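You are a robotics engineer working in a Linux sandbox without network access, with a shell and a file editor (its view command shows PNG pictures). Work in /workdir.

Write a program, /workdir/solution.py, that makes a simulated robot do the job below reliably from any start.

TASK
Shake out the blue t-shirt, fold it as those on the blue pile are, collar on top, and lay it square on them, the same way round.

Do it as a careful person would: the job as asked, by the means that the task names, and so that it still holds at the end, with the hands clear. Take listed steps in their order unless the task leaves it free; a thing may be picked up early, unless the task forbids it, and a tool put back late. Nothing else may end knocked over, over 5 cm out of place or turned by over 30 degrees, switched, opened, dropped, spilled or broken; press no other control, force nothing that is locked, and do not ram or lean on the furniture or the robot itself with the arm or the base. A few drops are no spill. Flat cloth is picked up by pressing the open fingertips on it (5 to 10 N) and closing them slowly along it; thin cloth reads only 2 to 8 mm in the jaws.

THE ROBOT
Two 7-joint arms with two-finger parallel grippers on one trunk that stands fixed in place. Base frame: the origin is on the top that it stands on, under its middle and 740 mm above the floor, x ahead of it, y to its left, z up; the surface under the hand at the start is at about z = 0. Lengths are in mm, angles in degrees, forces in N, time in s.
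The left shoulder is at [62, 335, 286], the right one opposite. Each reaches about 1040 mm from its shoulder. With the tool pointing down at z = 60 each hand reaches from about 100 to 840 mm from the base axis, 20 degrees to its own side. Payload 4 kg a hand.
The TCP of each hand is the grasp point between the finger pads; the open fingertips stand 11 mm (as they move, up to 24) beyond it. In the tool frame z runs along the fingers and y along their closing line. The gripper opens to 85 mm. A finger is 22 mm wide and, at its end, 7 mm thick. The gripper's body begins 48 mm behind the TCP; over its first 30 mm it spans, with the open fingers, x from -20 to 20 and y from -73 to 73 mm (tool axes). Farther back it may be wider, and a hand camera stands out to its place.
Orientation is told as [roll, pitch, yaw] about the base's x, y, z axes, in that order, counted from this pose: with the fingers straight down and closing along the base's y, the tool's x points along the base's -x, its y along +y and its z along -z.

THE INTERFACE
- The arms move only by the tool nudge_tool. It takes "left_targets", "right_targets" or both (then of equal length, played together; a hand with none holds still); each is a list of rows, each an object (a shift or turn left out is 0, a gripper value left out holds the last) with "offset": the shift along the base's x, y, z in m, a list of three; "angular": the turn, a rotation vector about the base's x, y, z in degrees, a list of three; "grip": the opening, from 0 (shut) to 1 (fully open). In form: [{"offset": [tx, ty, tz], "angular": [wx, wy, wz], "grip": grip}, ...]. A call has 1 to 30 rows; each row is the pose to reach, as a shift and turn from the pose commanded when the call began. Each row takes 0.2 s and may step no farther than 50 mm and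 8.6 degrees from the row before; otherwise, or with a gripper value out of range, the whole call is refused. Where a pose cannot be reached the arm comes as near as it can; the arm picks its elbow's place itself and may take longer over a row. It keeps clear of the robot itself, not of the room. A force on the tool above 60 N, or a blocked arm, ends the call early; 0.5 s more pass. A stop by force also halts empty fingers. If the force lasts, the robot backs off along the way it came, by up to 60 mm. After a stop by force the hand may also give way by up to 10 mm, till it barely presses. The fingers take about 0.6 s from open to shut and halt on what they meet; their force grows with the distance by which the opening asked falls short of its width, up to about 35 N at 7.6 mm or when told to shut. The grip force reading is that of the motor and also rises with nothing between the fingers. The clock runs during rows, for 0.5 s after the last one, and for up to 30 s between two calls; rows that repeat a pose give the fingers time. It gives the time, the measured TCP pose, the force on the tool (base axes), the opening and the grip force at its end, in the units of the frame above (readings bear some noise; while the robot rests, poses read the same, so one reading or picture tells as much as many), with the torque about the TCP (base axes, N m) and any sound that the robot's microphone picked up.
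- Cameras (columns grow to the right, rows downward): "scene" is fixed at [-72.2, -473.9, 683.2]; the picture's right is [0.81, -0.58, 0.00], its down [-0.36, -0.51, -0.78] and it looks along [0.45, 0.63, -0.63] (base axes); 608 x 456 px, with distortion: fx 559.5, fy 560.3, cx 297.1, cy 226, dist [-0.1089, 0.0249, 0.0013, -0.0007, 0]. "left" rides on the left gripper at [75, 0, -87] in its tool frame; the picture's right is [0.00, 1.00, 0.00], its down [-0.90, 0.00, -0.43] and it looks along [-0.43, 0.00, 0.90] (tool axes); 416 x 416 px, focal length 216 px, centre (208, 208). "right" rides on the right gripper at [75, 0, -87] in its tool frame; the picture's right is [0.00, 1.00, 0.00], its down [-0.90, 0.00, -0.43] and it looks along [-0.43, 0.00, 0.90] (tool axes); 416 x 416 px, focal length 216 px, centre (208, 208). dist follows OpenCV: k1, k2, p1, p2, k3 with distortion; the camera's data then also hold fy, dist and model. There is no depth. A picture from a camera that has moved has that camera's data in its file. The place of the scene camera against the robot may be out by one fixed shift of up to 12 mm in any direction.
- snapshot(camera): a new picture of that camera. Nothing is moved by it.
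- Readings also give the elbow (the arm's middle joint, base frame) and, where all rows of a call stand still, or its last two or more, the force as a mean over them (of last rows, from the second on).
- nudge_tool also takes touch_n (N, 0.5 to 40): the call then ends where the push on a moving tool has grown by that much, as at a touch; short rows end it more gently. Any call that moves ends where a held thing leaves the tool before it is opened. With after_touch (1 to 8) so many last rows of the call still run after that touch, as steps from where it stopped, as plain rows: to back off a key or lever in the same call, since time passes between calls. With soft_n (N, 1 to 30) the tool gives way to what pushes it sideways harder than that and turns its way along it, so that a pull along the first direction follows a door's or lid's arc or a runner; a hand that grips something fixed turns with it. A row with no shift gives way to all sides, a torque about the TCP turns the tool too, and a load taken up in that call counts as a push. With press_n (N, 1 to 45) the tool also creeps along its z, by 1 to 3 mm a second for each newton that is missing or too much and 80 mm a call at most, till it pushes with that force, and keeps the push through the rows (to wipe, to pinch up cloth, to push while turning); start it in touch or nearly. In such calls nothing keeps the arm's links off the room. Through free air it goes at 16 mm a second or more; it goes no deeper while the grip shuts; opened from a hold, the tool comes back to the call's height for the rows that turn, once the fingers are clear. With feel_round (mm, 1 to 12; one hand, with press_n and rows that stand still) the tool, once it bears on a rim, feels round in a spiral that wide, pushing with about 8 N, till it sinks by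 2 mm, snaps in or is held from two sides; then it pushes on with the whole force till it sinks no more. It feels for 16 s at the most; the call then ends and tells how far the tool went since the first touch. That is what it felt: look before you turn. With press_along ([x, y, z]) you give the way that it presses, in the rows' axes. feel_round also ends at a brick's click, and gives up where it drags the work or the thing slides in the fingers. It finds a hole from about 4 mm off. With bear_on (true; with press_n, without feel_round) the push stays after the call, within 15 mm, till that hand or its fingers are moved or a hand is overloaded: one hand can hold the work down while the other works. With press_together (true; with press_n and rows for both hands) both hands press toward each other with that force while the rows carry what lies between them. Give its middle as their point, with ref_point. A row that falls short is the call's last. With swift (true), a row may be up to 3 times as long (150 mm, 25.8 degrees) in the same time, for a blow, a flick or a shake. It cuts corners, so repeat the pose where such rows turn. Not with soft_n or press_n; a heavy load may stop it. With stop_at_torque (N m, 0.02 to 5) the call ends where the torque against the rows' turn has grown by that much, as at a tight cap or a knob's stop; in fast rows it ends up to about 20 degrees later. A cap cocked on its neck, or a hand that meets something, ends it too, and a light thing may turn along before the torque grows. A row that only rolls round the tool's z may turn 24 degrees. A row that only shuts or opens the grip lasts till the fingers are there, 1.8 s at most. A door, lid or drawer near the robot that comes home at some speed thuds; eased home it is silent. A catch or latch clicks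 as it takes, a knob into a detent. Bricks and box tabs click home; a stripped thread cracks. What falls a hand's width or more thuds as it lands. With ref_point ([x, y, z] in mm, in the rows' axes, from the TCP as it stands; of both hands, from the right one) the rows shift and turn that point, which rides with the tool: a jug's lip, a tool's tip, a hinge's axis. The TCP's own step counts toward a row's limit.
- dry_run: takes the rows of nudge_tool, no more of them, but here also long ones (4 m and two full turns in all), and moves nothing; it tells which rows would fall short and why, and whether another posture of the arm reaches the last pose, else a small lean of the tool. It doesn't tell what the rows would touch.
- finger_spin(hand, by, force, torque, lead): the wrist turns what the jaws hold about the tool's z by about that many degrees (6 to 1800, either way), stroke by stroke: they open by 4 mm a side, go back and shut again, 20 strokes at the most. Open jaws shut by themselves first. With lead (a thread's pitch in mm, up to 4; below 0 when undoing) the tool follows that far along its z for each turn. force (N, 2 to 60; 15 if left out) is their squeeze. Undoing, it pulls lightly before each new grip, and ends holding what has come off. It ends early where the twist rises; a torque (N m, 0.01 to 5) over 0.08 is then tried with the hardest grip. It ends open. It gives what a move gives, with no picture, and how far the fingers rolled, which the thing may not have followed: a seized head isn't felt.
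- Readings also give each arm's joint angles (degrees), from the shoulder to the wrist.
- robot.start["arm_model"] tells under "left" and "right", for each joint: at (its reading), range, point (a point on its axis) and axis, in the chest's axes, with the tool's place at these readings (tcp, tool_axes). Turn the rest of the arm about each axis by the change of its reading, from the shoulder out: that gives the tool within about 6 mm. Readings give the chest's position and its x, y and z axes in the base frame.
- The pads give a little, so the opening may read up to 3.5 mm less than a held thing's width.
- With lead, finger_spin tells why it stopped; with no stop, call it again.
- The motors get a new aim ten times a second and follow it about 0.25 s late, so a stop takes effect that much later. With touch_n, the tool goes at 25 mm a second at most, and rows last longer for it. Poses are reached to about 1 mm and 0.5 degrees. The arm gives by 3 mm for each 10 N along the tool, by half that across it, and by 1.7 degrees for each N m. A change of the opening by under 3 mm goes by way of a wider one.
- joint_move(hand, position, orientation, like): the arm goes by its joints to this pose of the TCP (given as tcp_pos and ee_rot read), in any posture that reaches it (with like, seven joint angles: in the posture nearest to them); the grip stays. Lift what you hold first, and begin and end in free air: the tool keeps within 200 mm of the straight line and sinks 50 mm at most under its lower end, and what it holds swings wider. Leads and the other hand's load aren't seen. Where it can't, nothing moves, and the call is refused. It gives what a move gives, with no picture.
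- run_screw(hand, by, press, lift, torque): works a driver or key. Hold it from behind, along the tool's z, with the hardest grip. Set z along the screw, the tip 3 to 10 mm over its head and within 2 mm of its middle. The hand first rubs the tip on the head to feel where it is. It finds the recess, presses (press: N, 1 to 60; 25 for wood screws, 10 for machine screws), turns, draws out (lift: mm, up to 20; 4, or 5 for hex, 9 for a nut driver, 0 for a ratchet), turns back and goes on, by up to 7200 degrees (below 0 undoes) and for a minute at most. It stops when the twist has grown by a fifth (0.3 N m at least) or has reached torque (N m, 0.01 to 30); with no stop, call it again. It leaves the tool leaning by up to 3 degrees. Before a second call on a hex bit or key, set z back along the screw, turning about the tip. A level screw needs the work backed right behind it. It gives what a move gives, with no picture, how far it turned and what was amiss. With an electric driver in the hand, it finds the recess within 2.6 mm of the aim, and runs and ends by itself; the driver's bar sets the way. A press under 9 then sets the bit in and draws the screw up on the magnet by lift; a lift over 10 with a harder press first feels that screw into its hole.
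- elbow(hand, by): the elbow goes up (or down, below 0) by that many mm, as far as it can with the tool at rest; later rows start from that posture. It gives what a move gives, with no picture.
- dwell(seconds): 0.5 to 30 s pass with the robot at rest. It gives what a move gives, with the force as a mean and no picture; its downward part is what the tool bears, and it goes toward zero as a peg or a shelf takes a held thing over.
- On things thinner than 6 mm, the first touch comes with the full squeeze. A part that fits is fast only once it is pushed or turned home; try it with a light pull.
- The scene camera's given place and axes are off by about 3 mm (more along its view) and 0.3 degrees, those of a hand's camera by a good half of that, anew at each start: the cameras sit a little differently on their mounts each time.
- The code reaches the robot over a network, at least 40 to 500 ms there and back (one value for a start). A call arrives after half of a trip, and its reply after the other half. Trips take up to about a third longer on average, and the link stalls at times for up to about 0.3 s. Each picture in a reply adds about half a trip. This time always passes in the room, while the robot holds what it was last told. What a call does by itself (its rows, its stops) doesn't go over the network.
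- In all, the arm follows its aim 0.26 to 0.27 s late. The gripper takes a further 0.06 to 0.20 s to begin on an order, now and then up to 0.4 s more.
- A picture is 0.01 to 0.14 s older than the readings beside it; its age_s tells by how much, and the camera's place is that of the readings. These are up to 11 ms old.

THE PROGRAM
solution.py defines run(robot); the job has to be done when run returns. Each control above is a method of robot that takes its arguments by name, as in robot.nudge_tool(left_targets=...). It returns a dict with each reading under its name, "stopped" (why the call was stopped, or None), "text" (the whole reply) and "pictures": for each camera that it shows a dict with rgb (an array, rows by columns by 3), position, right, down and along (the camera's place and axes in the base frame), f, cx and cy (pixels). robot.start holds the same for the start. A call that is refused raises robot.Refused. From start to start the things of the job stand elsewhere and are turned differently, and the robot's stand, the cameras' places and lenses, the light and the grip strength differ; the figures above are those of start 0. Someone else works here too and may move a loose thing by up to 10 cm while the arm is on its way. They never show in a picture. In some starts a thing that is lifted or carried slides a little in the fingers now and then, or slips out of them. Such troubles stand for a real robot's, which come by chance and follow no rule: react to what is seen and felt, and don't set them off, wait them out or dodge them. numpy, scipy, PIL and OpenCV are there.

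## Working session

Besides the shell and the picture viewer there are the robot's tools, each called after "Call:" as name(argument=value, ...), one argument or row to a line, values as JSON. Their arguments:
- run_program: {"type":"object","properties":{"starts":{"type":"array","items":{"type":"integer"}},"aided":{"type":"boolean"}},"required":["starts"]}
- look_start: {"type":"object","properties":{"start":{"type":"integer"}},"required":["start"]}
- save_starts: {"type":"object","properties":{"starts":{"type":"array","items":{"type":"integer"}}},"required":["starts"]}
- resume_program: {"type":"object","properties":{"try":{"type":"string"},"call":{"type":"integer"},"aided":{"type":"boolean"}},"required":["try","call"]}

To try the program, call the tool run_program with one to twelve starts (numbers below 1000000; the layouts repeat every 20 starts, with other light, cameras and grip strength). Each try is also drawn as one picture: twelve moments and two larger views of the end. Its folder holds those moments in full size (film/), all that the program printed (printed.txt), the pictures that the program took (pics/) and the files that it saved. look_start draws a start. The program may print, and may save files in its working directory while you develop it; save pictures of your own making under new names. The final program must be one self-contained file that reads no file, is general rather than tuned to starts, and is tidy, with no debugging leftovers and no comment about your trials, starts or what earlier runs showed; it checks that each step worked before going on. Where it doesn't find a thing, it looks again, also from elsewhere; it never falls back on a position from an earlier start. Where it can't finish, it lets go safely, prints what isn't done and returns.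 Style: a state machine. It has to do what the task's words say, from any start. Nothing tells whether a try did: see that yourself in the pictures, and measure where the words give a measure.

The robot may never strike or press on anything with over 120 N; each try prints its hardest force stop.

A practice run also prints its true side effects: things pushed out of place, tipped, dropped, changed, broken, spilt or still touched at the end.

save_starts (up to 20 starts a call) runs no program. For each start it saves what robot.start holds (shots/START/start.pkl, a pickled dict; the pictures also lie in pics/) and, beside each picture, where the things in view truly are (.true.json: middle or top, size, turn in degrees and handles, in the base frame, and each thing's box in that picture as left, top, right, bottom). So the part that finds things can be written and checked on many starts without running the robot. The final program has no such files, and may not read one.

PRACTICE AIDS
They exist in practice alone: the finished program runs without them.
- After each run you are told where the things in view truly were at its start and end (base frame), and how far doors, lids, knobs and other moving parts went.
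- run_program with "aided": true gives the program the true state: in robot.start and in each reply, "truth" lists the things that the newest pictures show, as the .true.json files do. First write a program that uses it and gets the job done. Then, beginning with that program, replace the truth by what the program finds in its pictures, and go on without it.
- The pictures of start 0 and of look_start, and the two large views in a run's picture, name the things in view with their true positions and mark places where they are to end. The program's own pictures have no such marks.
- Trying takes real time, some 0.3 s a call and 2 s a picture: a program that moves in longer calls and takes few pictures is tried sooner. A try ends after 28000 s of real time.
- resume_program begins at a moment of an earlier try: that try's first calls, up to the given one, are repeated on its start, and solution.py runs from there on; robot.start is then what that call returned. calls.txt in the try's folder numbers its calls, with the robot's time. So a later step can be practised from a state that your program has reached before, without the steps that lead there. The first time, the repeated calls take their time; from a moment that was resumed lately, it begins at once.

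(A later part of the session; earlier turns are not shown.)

View /tmp/a.png

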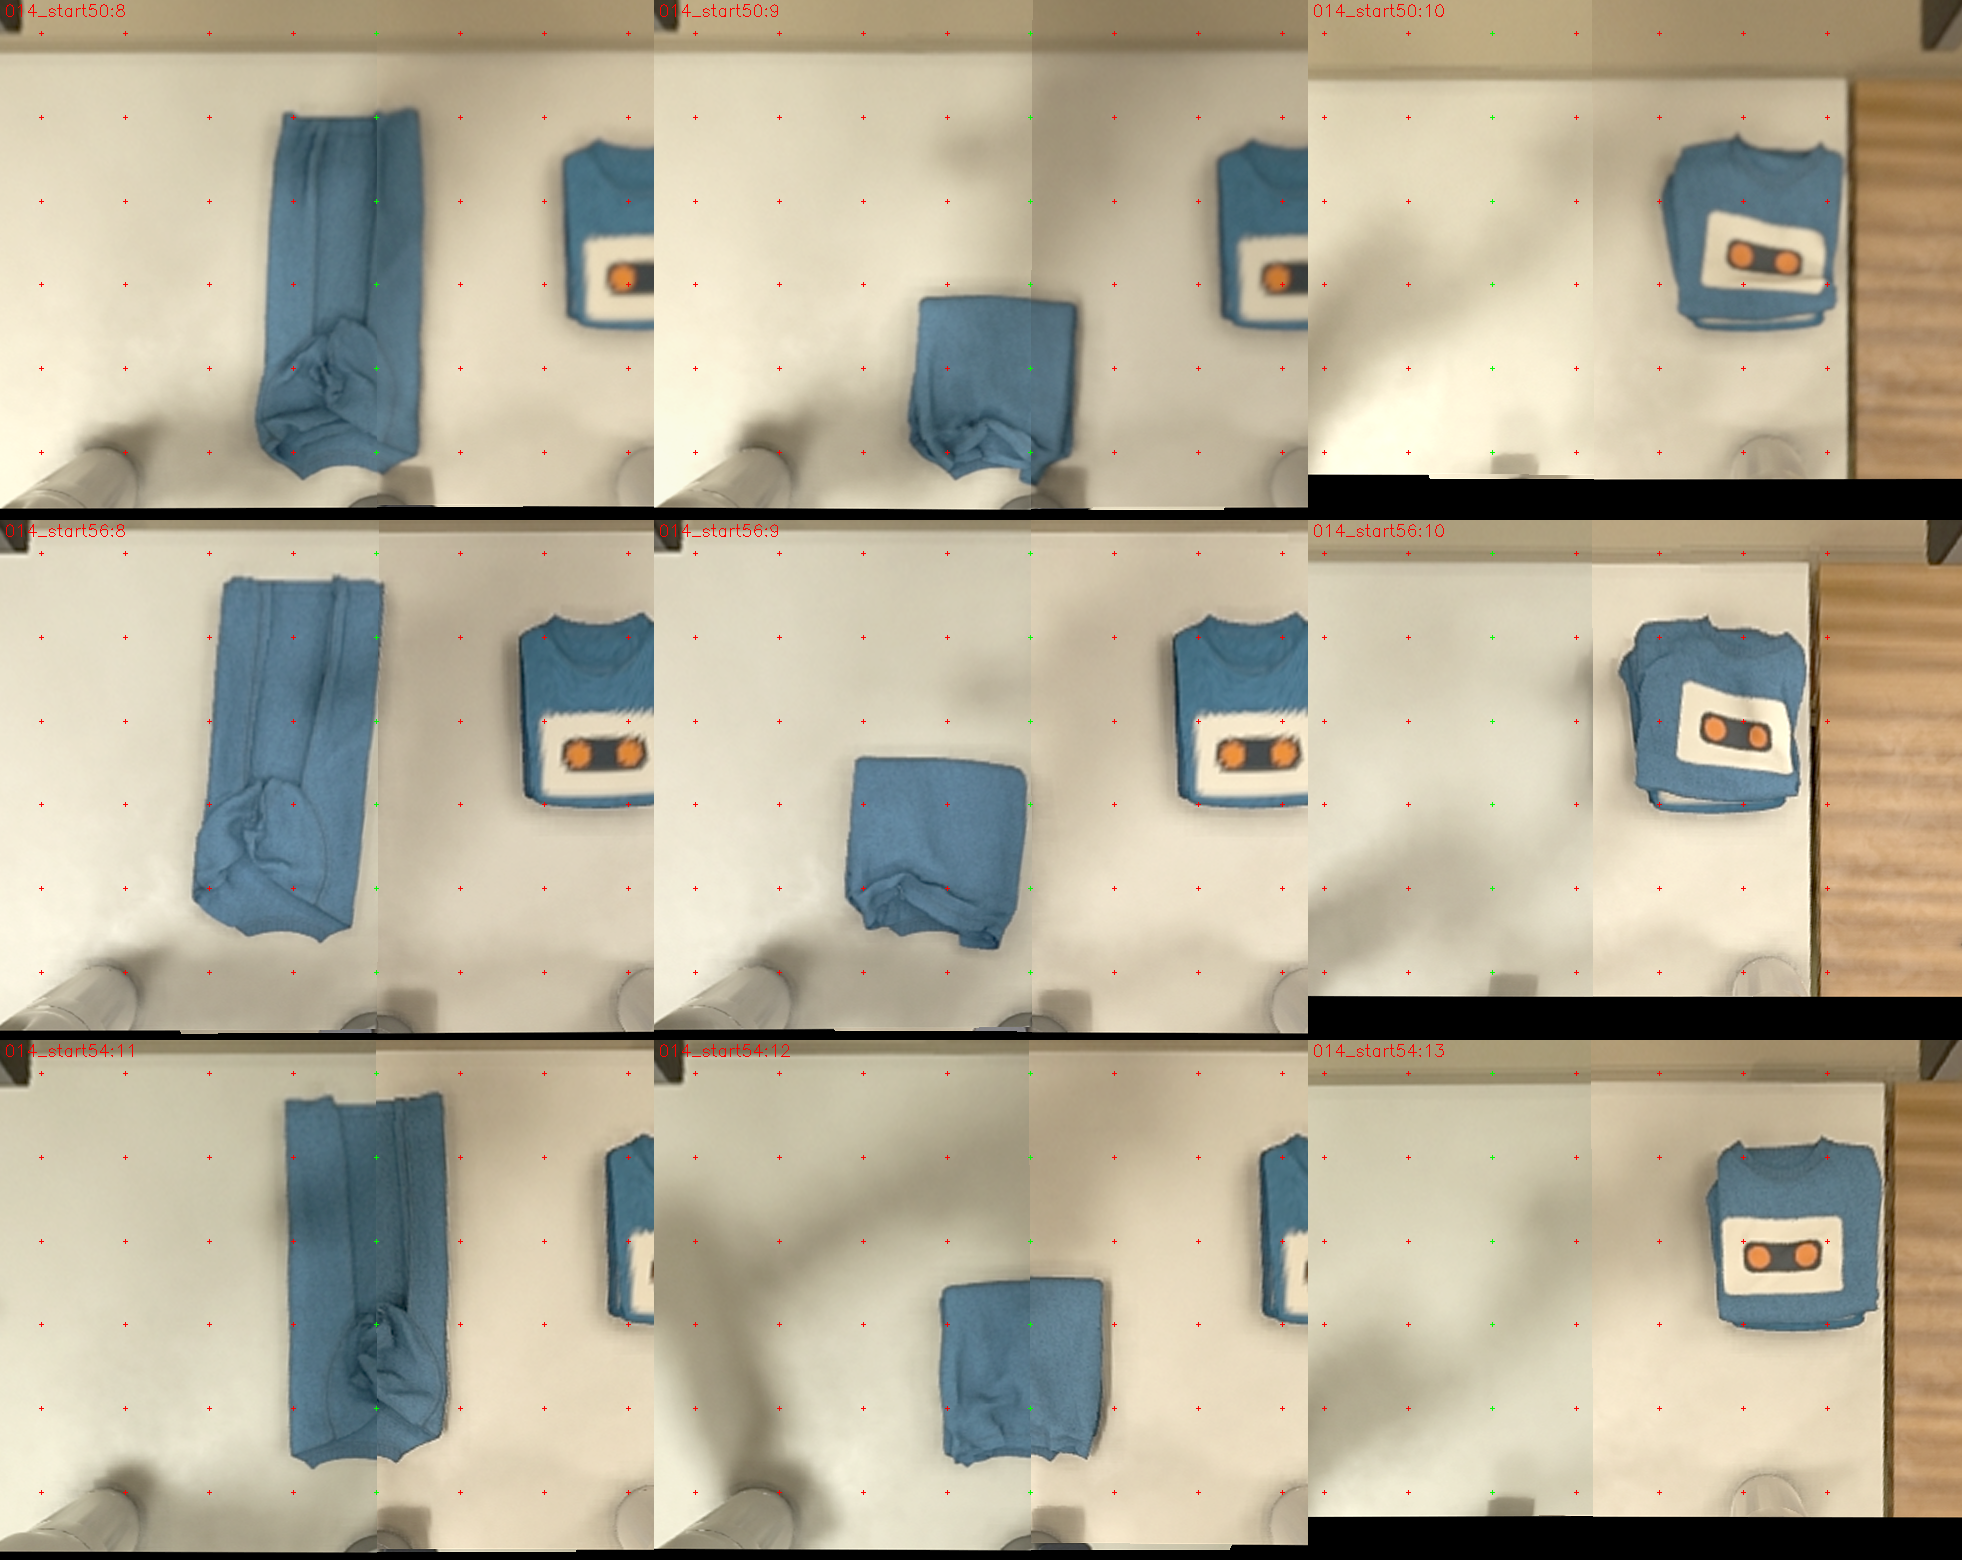

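```bash
cd /workdir && for s in 50 56 54; do grep -A22 "== fold_in_half" runs/014_start$s/log.txt | cut -c1-260 | grep -v "^LOOK\|^MATCH" | head -24; ls runs/014_start$s/pics | grep scene.png | tr '\n' ' '; echo; done
```

```text
== fold_in_half
PINCH cost 159.2 {'left': [490.0, 102.0, 8.0, 1.0, 11.0, 313.0], 'right': [495.0, -36.0, 8.0, 0.0, -11.0, -317.0]}
77 [fold_in_half] nudge23 t=221.2 w=5 c=0.8 | L 393 141 309 r 5 2 157 F 0 0 0 o=37.8 q -6 13 -38 95 3 72 -9 | R 395 -107 309 r -5 2 -158 F -0 0 -0 o=37.5 q 44 11 17 94 -9 73 -3
78 [fold_in_half] nudge26 t=227.2 w=7 c=0.0 | L 490 106 35 r -8 -7 -46 F -1 -0 0 o=37.8 q 18 43 -4 102 -14 34 -142 | R 494 -40 35 r 8 -7 43 F -1 0 1 o=37.5 q 50 49 37 97 -52 49 -124
79 [fold_in_half] nudge11P t=230.1 w=29 c=0.0 | L 477 94 28 r -8 -7 -47 F 2 0 5 o=3.8 q 21 43 -3 104 -15 31 -143 | R 484 -28 28 r 8 -7 42 F 2 -1 7 o=3.1 q 52 50 36 98 -53 47 -124
81 [fold_in_half] nudge27 t=237.2 w=87 c=0.0 | L 116 102 47 r -14 -14 -135 F -1 -0 0 o=3.8 q 33 35 -29 137 -2 22 -100 | R 105 -15 44 r 9 -34 130 F 1 0 0 o=3.1 q 22 46 -35 136 -52 14 -44
83 [fold_in_half] nudge11 t=245.4 w=111 c=0.0 | L 116 102 176 r -14 -14 -135 F 0 -0 -0 o=30.4 q 21 13 -39 128 -11 53 -96 | R 104 -15 174 r 9 -34 130 F 0 0 -0 o=30.6 q 27 19 -26 130 -41 44 -66
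84 [fold_in_half] nudge22 t=250.6 w=5 c=0.0 | L 234 150 378 r 6 2 74 F -1 0 -1 o=85.2 q 7 -5 -30 98 -6 92 69 | R 232 -122 376 r -8 8 -76 F 0 -1 -0 o=84.7 q 12 -4 -23 98 -12 90 70
85 [fold_in_half] nudge11 t=253.4 w=4 c=0.0 | L 295 174 478 r 0 0 -0 F -0 -1 1 o=85.2 q 10 -2 -22 77 -1 105 149 | R 296 -175 478 r 0 -0 0 F 0 0 -2 o=84.7 q 15 -3 -17 78 -1 105 148
== place
PINCH cost 22.8 {'left': [273.0, 113.0, 16.0, 8.0, 21.0, 88.0], 'right': [267.0, -33.0, 16.0, 6.0, -21.0, -92.0]}
88 [place] nudge17 t=258.9 w=8 c=0.8 | L 274 121 42 r 8 21 90 F -0 0 0 o=48.1 q -0 37 -29 138 -33 9 101 | R 269 -42 43 r -8 21 -94 F -0 0 -0 o=47.8 q 14 38 -30 133 -33 6 84
89 [place] nudge11P t=261.9 w=38 c=0.0 | L 251 123 34 r 7 21 90 F 2 -1 4 o=6.4 q -2 40 -35 142 -34 1 100 | R 246 -40 33 r -7 21 -94 F -0 0 4 o=7.6 q 14 41 -34 137 -34 -2 82
91 [place] nudge26 t=269.1 w=93 c=0.0 | L 472 -230 272 r 1 20 92 F -0 1 0 o=4.9 q 39 48 -24 47 5 72 35 | R 468 -389 269 r 21 19 -85 F 0 -0 0 o=7.4 q 102 -67 63 111 56 76 49
93 [place] nudge16 t=273.4 w=48 c=0.0 | L 283 -234 89 r 0 20 92 F 1 -0 1 o=4.9 q 53 44 -18 91 8 28 18 | R 284 -398 87 r 12 30 -85 F -0 0 -0 o=7.4 q 80 -91 75 138 62 74 54
96 [place] nudge10 t=281.9 w=67 c=0.0 | L 283 -218 225 r 0 20 92 F -1 -1 -1 o=30.0 q 50 32 -22 85 5 46 19 | R 277 -417 220 r 12 29 -85 F 0 0 0 o=29.4 q 76 -77 57 126 39 82 58
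== check
97 [check] nudge14 t=285.5 w=2 c=0.0 | L 314 54 478 r -0 -0 -0 F 0 -0 0 o=85.2 q 18 13 -41 63 9 106 124 | R 315 -295 479 r 0 0 0 F 0 1 -0 o=84.7 q 113 -31 53 82 26 116 128
100 [check] nudge3 t=287.4 w=1 c=0.0 | L 314 54 478 r 0 -0 0 F -0 0 -0 o=85.2 q 18 13 -41 63 9 106 124 | R 240 -250 422 r -0 -0 -1 F -0 -1 1 o=84.7 q 101 -29 37 100 18 103 116
101 [check] joint0 t=292.0 w=3 c=0.0 | L 314 54 478 r 0 -0 0 F 1 -0 0 o=85.2 q 18 13 -41 63 9 106 124 | R 240 -250 423 r 0 -0 -0 F 0 -0 -0 o=84.7 q 18 -16 -4 98 -1 97 158
== take_back
000_scene.png 107_scene.png 109_scene.png 118_scene.png 120_scene.png 
== fold_in_half
PINCH cost 130.5 {'left': [556.0, 168.0, 8.0, -3.0, 16.0, 310.0], 'right': [552.0, 5.0, 8.0, -0.0, -11.0, -320.0]}
75 [fold_in_half] nudge22 t=217.4 w=6 c=0.6 | L 420 174 316 r 6 5 148 F -0 1 0 o=37.3 q -11 12 -36 94 1 72 8 | R 418 -91 315 r -5 2 -153 F 0 -0 -1 o=37.9 q 18 16 -17 87 0 75 -7
76 [fold_in_half] nudge22 t=222.6 w=6 c=0.0 | L 544 173 154 r -4 -15 -63 F -1 0 0 o=37.3 q 8 32 -2 95 -18 49 -115 | R 541 -6 156 r 6 -8 54 F 1 0 -0 o=37.9 q 37 41 15 77 -22 60 -142
77 [fold_in_half] nudge5 t=224.5 w=6 c=0.0 | L 556 174 35 r -8 -14 -49 F -1 0 0 o=37.3 q 6 45 -3 98 -24 34 -119 | R 552 -1 36 r 8 -7 40 F 0 0 -1 o=37.9 q 37 51 15 81 -29 46 -148
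78 [fold_in_half] nudge11P t=227.4 w=27 c=0.0 | L 543 163 29 r -8 -14 -49 F 2 1 7 o=2.7 q 7 45 -4 101 -25 31 -119 | R 542 15 28 r 8 -8 40 F 2 -1 4 o=3.3 q 39 52 15 82 -30 44 -149
80 [fold_in_half] nudge25 t=233.4 w=60 c=0.0 | L 187 182 47 r -14 -1 -140 F -0 1 -0 o=2.3 q 40 30 -11 138 9 27 -99 | R 161 50 48 r -6 -7 130 F -0 1 1 o=3.3 q 70 32 -3 126 -5 13 -118
82 [fold_in_half] nudge11 t=236.9 w=22 c=0.0 | L 188 181 177 r -14 -1 -140 F 1 0 1 o=30.3 q 35 8 -15 128 1 58 -90 | R 162 48 176 r -6 -8 130 F 2 0 -0 o=30.0 q 71 15 -2 117 -4 38 -120
83 [fold_in_half] nudge22 t=242.0 w=4 c=0.0 | L 258 177 378 r 4 -2 73 F 0 -0 0 o=85.3 q 29 -5 -8 98 0 91 70 | R 250 -99 380 r 1 3 -77 F 0 0 0 o=85.2 q 47 -4 -1 97 -2 84 56
84 [fold_in_half] nudge11 t=244.9 w=2 c=0.0 | L 294 175 478 r 0 -0 0 F 0 -1 0 o=85.3 q 31 -3 -2 78 0 105 147 | R 296 -176 478 r -0 0 -0 F -0 1 -0 o=85.2 q 44 -3 10 78 0 105 146
== place
PINCH cost 15.0 {'left': [344.0, 189.0, 16.0, 9.0, 20.0, 85.0], 'right': [330.0, 32.0, 16.0, 5.0, -22.0, -95.0]}
87 [place] nudge17 t=250.7 w=7 c=1.0 | L 349 198 42 r 7 21 86 F -0 -0 0 o=48.5 q 8 35 5 128 -46 34 133 | R 329 23 40 r -7 21 -96 F 0 0 -0 o=48.2 q 38 38 -1 119 -56 23 98
88 [place] nudge11P t=253.6 w=48 c=0.0 | L 325 200 32 r 7 21 86 F 1 0 5 o=7.0 q 5 36 1 132 -50 28 138 | R 307 27 31 r -7 21 -96 F 2 1 6 o=6.9 q 36 39 -8 122 -62 16 103
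90 [place] nudge27 t=260.9 w=156 c=0.0 | L 519 -171 272 r 1 20 92 F 0 -0 -1 o=4.3 q 39 44 -4 50 -12 72 49 | R 524 -348 269 r 0 19 -88 F 0 1 -1 o=6.3 q 13 30 45 84 -37 86 128
92 [place] nudge16 t=265.9 w=116 c=0.0 | L 328 -180 86 r -9 20 91 F 0 1 1 o=4.0 q 64 38 4 103 -10 17 35 | R 337 -351 90 r 1 20 -88 F 1 -0 0 o=6.7 q 6 29 41 132 -49 50 166
95 [place] nudge10 t=269.7 w=34 c=0.0 | L 323 -167 225 r -10 21 90 F -0 1 0 o=30.3 q 68 24 9 97 -8 37 33 | R 338 -365 224 r 1 20 -88 F -0 0 0 o=29.7 q 16 10 50 120 -26 68 140
== check
96 [check] nudge14 t=273.4 w=2 c=0.0 | L 313 55 476 r 0 -0 -0 F -0 -1 1 o=85.4 q 45 10 -3 64 1 106 132 | R 315 -294 481 r 0 -0 0 F 0 -0 -0 o=85.0 q 44 -8 29 81 4 106 166
99 [check] nudge3 t=275.3 w=1 c=0.0 | L 313 55 476 r 0 -0 -0 F 0 -1 0 o=85.4 q 45 10 -3 64 1 106 132 | R 239 -251 423 r -0 -0 0 F 0 -0 1 o=85.0 q 46 -17 14 99 4 98 148
100 [check] joint0 t=277.6 w=2 c=0.0 | L 313 55 476 r 0 -0 -0 F 0 0 1 o=85.4 q 45 10 -3 64 1 106 132 | R 241 -250 423 r -0 0 0 F -1 1 0 o=85.0 q 17 -16 -5 98 -1 98 159
000_scene.png 104_scene.png 106_scene.png 115_scene.png 117_scene.png 
== fold_in_half
PINCH cost 121.2 {'left': [557.0, 97.0, 8.0, -4.0, 16.0, 315.0], 'right': [565.0, -64.0, 8.0, -9.0, -21.0, -315.0]}
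117 [fold_in_half] nudge23 t=339.4 w=4 c=0.7 | L 426 140 310 r 6 5 158 F 0 0 -0 o=37.9 q -106 -39 -83 92 -47 94 45 | R 426 -125 309 r -8 8 -158 F -0 1 0 o=38.4 q 34 10 12 97 -11 66 4
118 [fold_in_half] nudge26 t=345.2 w=6 c=0.0 | L 555 102 36 r -8 -14 -44 F 0 0 0 o=37.9 q -126 -79 -94 95 -94 92 -95 | R 562 -70 36 r 8 -21 44 F -0 0 0 o=38.4 q 35 47 26 101 -67 38 -98
119 [fold_in_half] nudge11P t=348.0 w=29 c=0.0 | L 543 90 29 r -8 -14 -44 F 1 1 6 o=2.5 q -123 -79 -94 97 -94 91 -95 | R 549 -57 29 r 8 -21 43 F 0 -1 4 o=3.5 q 36 48 24 102 -69 36 -97
121 [fold_in_half] nudge25 t=354.5 w=60 c=0.0 | L 163 81 45 r -7 -7 -134 F 1 -0 1 o=2.5 q -80 -48 -112 133 -64 59 -31 | R 153 -49 47 r 0 0 135 F 1 0 -0 o=3.5 q 85 29 18 134 -25 20 -91
123 [fold_in_half] nudge11 t=357.4 w=22 c=0.0 | L 165 83 177 r -7 -7 -134 F -0 0 -0 o=29.4 q -64 -33 -92 123 -40 72 -52 | R 153 -54 177 r 0 0 135 F 0 -1 -0 o=30.3 q 100 9 32 125 -6 47 -108
124 [fold_in_half] nudge23 t=362.8 w=4 c=0.0 | L 254 146 388 r 3 1 68 F 0 -0 0 o=85.4 q -38 25 -112 95 20 95 38 | R 252 -134 388 r 0 0 -68 F -0 -1 1 o=84.8 q 100 -10 45 98 7 89 56
125 [fold_in_half] nudge10 t=365.5 w=2 c=0.0 | L 296 176 477 r -0 0 -0 F 0 1 0 o=85.4 q -33 29 -116 77 29 114 107 | R 297 -175 478 r 0 -0 -0 F -0 0 -1 o=84.8 q 120 -16 63 79 15 107 127
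128 [fold_in_half] nudge3 t=367.0 w=1 c=0.0 | L 240 252 425 r -0 -0 0 F 0 -0 -0 o=85.4 q -56 36 -137 97 26 109 102 | R 296 -175 478 r 0 -0 -0 F 1 1 1 o=84.8 q 119 -15 63 79 15 107 127
129 [fold_in_half] joint0 t=373.6 w=6 c=0.0 | L 240 250 423 r 0 0 0 F -0 1 0 o=85.4 q 16 -16 -5 98 -1 98 159 | R 296 -175 478 r -0 -0 -0 F 0 0 -0 o=84.8 q 119 -15 63 79 15 107 127
130 [fold_in_half] nudge3 t=374.9 w=1 c=0.0 | L 240 250 423 r 0 0 0 F 0 -1 0 o=85.4 q 16 -16 -5 98 -1 98 159 | R 239 -251 422 r 0 -0 0 F -0 -0 0 o=84.8 q 105 -31 38 100 19 104 114
131 [fold_in_half] joint0 t=379.6 w=3 c=0.0 | L 240 250 423 r 0 0 0 F 0 0 0 o=85.4 q 16 -16 -5 98 -1 98 159 | R 240 -249 423 r 0 -0 0 F -1 0 1 o=84.8 q 17 -16 -4 98 -1 98 159
== place
PINCH cost 20.0 {'left': [338.0, 86.0, 16.0, 7.0, 21.0, 90.0], 'right': [338.0, -62.0, 16.0, 7.0, -21.0, -90.0]}
132 [place] nudge17 t=384.6 w=8 c=1.0 | L 338 99 44 r 7 21 91 F -0 0 0 o=48.3 q 8 37 -18 127 -37 20 103 | R 340 -68 41 r -8 21 -92 F -1 0 0 o=48.1 q 12 38 -18 124 -36 19 98
133 [place] nudge11P t=387.4 w=33 c=0.0 | L 316 99 33 r 7 21 91 F 1 -1 5 o=7.1 q 5 39 -23 131 -39 12 105 | R 317 -67 32 r -7 21 -92 F 2 0 5 o=8.8 q 10 40 -23 128 -38 13 99
135 [place] nudge27 t=393.9 w=83 c=0.0 | L 525 -276 274 r 1 30 92 F 0 -0 -1 o=7.1 q 41 54 -10 36 -13 70 45 | R 526 -437 278 r 10 9 -88 F -1 -0 -1 o=7.9 q 4 22 37 90 -28 70 131
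137 [place] nudge16 t=397.9 w=66 c=0.0 | L 334 -275 88 r 1 30 91 F 1 1 1 o=7.1 q 50 48 -15 88 -15 20 44 | R 331 -441 88 r 11 10 -88 F 0 0 1 o=7.9 q -20 22 22 137 -49 30 176
140 [place] nudge10 t=401.1 w=32 c=0.0 | L 333 -257 221 r 1 30 91 F -0 0 -1 o=30.0 q 51 34 -10 84 -16 37 42 | R 323 -447 227 r 11 10 -88 F 0 -0 -0 o=30.3 q -13 1 27 124 -18 55 142
== check
141 [check] nudge14 t=404.5 w=3 c=0.0 | L 315 56 480 r -0 -0 0 F 0 1 -0 o=85.1 q 30 11 -22 63 4 106 129 | R 315 -294 479 r -0 0 0 F -0 -0 0 o=85.2 q 13 -6 4 81 1 106 172
000_scene.png 154_scene.png 156_scene.png 169_scene.png 171_scene.png 
```

```bash
cd /workdir && ls runs/014_start56/pics | grep png | tr '\n' ' '; cat > dev/tile.py <<'E'
import sys,cv2,numpy as np
out,cols,h=sys.argv[1],int(sys.argv[2]),int(sys.argv[3]); ims=[]
for a in sys.argv[4:]:
    im=cv2.imread(a).astype('f4'); g=215/max(60,np.percentile(im.max(2),85)); im=np.clip(255*(im*g/255)**.75,0,255).astype('u1')
    im=cv2.resize(im,(int(im.shape[1]*h/im.shape[0]),h),interpolation=cv2.INTER_CUBIC); cv2.putText(im,a.replace('runs/','').replace('pics/','')[:-4],(4,16),0,.5,(0,0,255),1); ims.append(im)
rows=[np.hstack(ims[i:i+cols]) for i in range(0,len(ims),cols)]; w=max(r.shape[1] for r in rows)
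cv2.imwrite(out,np.vstack([np.pad(r,((0,0),(0,w-r.shape[1]),(0,0))) for r in rows]))
E
P=runs/014_start56/pics; Q=runs/014_start50/pics; R=runs/014_start54/pics; python dev/tile.py /tmp/a.png 4 400 $P/106_scene.png $P/117_scene.png $P/119_left.png $P/120_right.png $Q/109_scene.png $Q/120_scene.png $Q/122_left.png $Q/123_right.png $R/156_scene.png $R/171_scene.png $R/173_left.png $R/174_right.png
```

```text
000_left.png 000_right.png 000_scene.png 002_left.png 003_right.png 016_right.png 029_left.png 044_left.png 045_right.png 061_left.png 062_right.png 076_left.png 077_right.png 086_left.png 087_right.png 097_left.png 098_right.png 104_scene.png 106_scene.png 110_left.png 111_right.png 115_scene.png 117_scene.png 119_left.png 120_right.png 123_left.png 124_right.png 140_left.png 141_right.png 143_left.png 144_right.png 146_left.png 147_right.png 150_left.png 151_right.png 153_left.png 154_right.png 165_left.png 166_right.png 168_left.png 169_right.png 171_left.png 172_right.png 174_left.png 175_right.png 178_left.png 179_right.png 189_left.png 191_right.png 193_left.png 194_right.png 196_left.png 197_right.png 199_left.png 200_right.png 202_left.png 203_right.png 214_left.png 215_right.png 217_left.png 218_right.png 220_left.png 221_right.png 224_left.png 225_right.png 227_left.png 228_right.png 238_left.png 239_right.png 242_left.png 243_right.png 245_left.png 246_right.png 248_left.png 249_right.png 251_left.png 252_right.png 
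```

View /tmp/a.png

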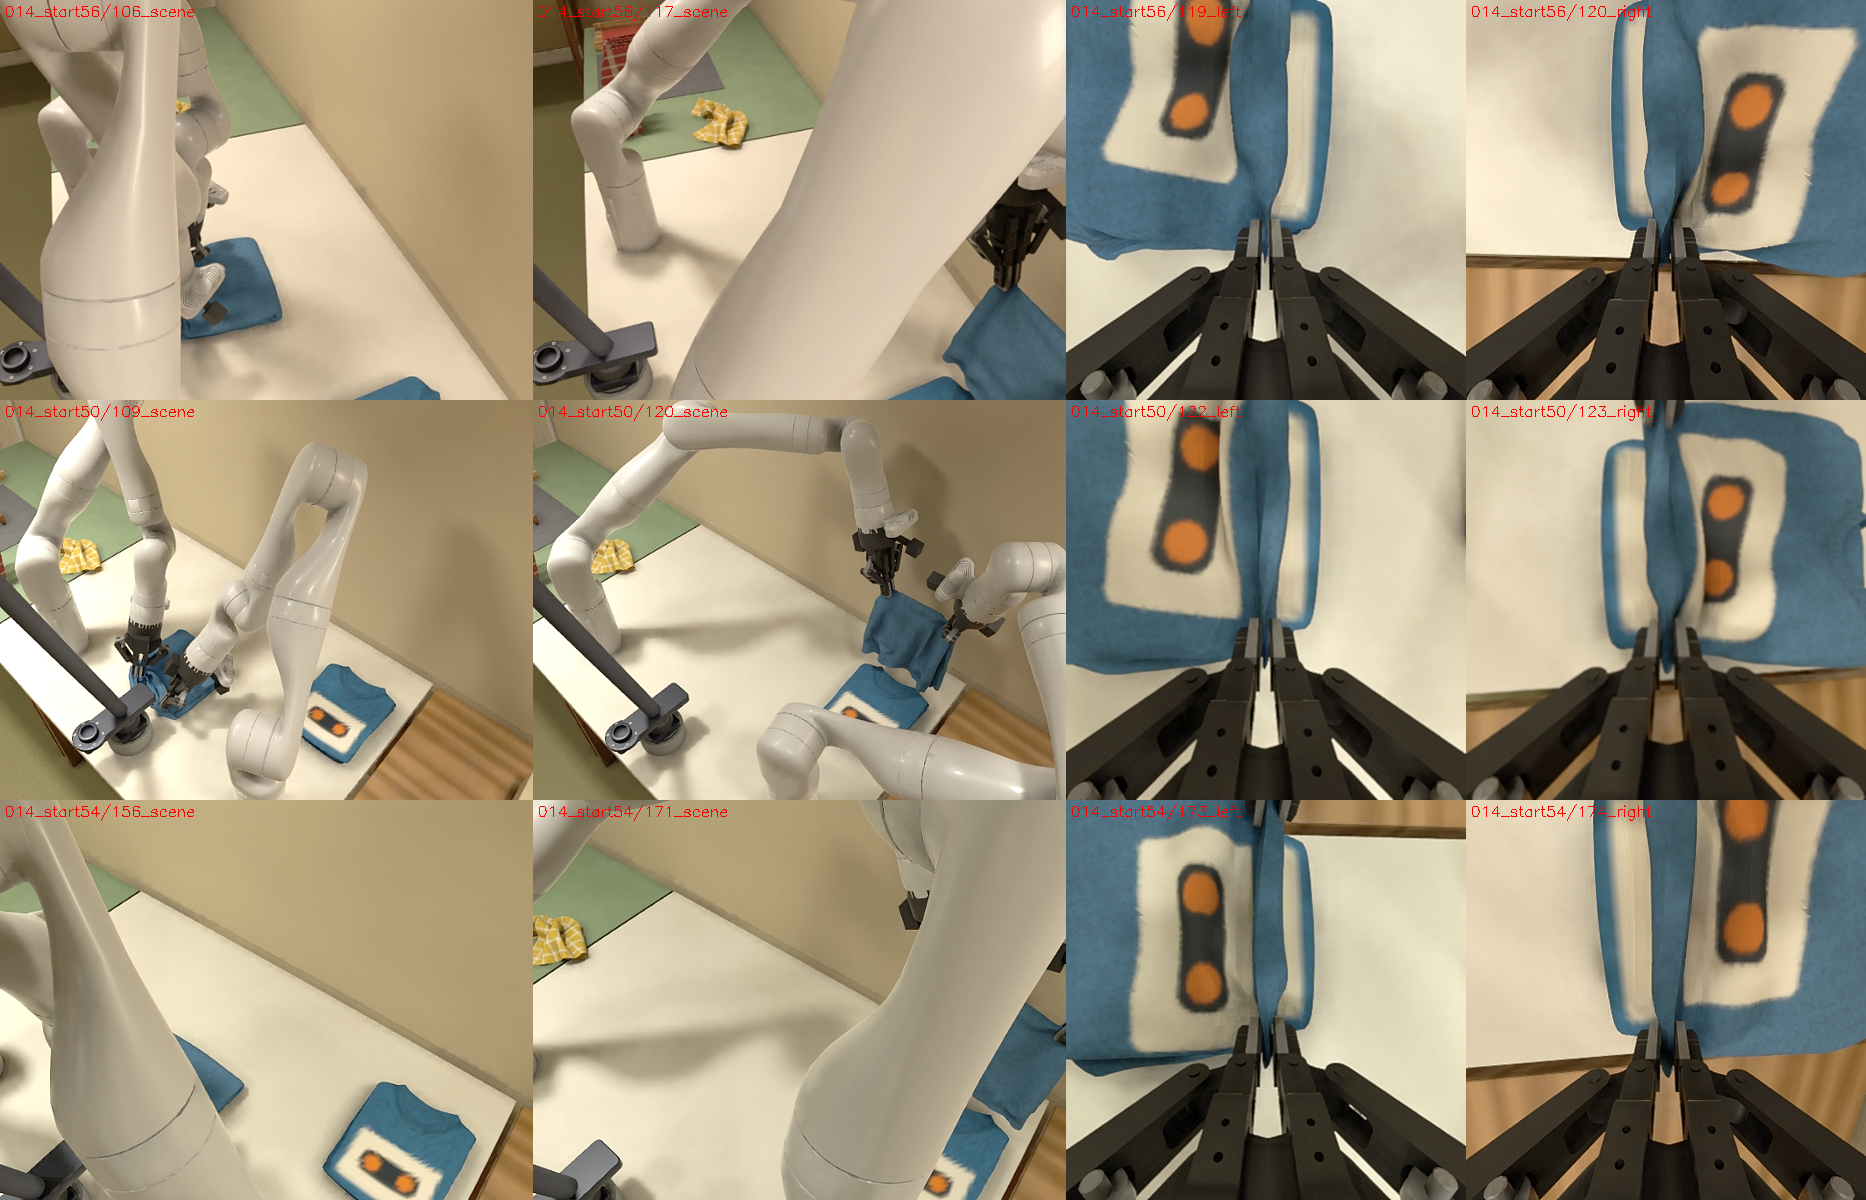

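```bash
cd /workdir && python dev/big.py /tmp/a.png 3 014_start51:6 014_start51:8 014_start51:9 014_start55:8 014_start55:10 014_start55:11 014_start51:15 014_start51:17 014_start51:18; python dev/big.py /tmp/b.png 3 014_start51:14 014_start55:7 014_start54:9 009_start24:10 009_start26:11 009_start28:10 014_start50:6 014_start56:6 014_start56:7
```

```text
(no output)
```

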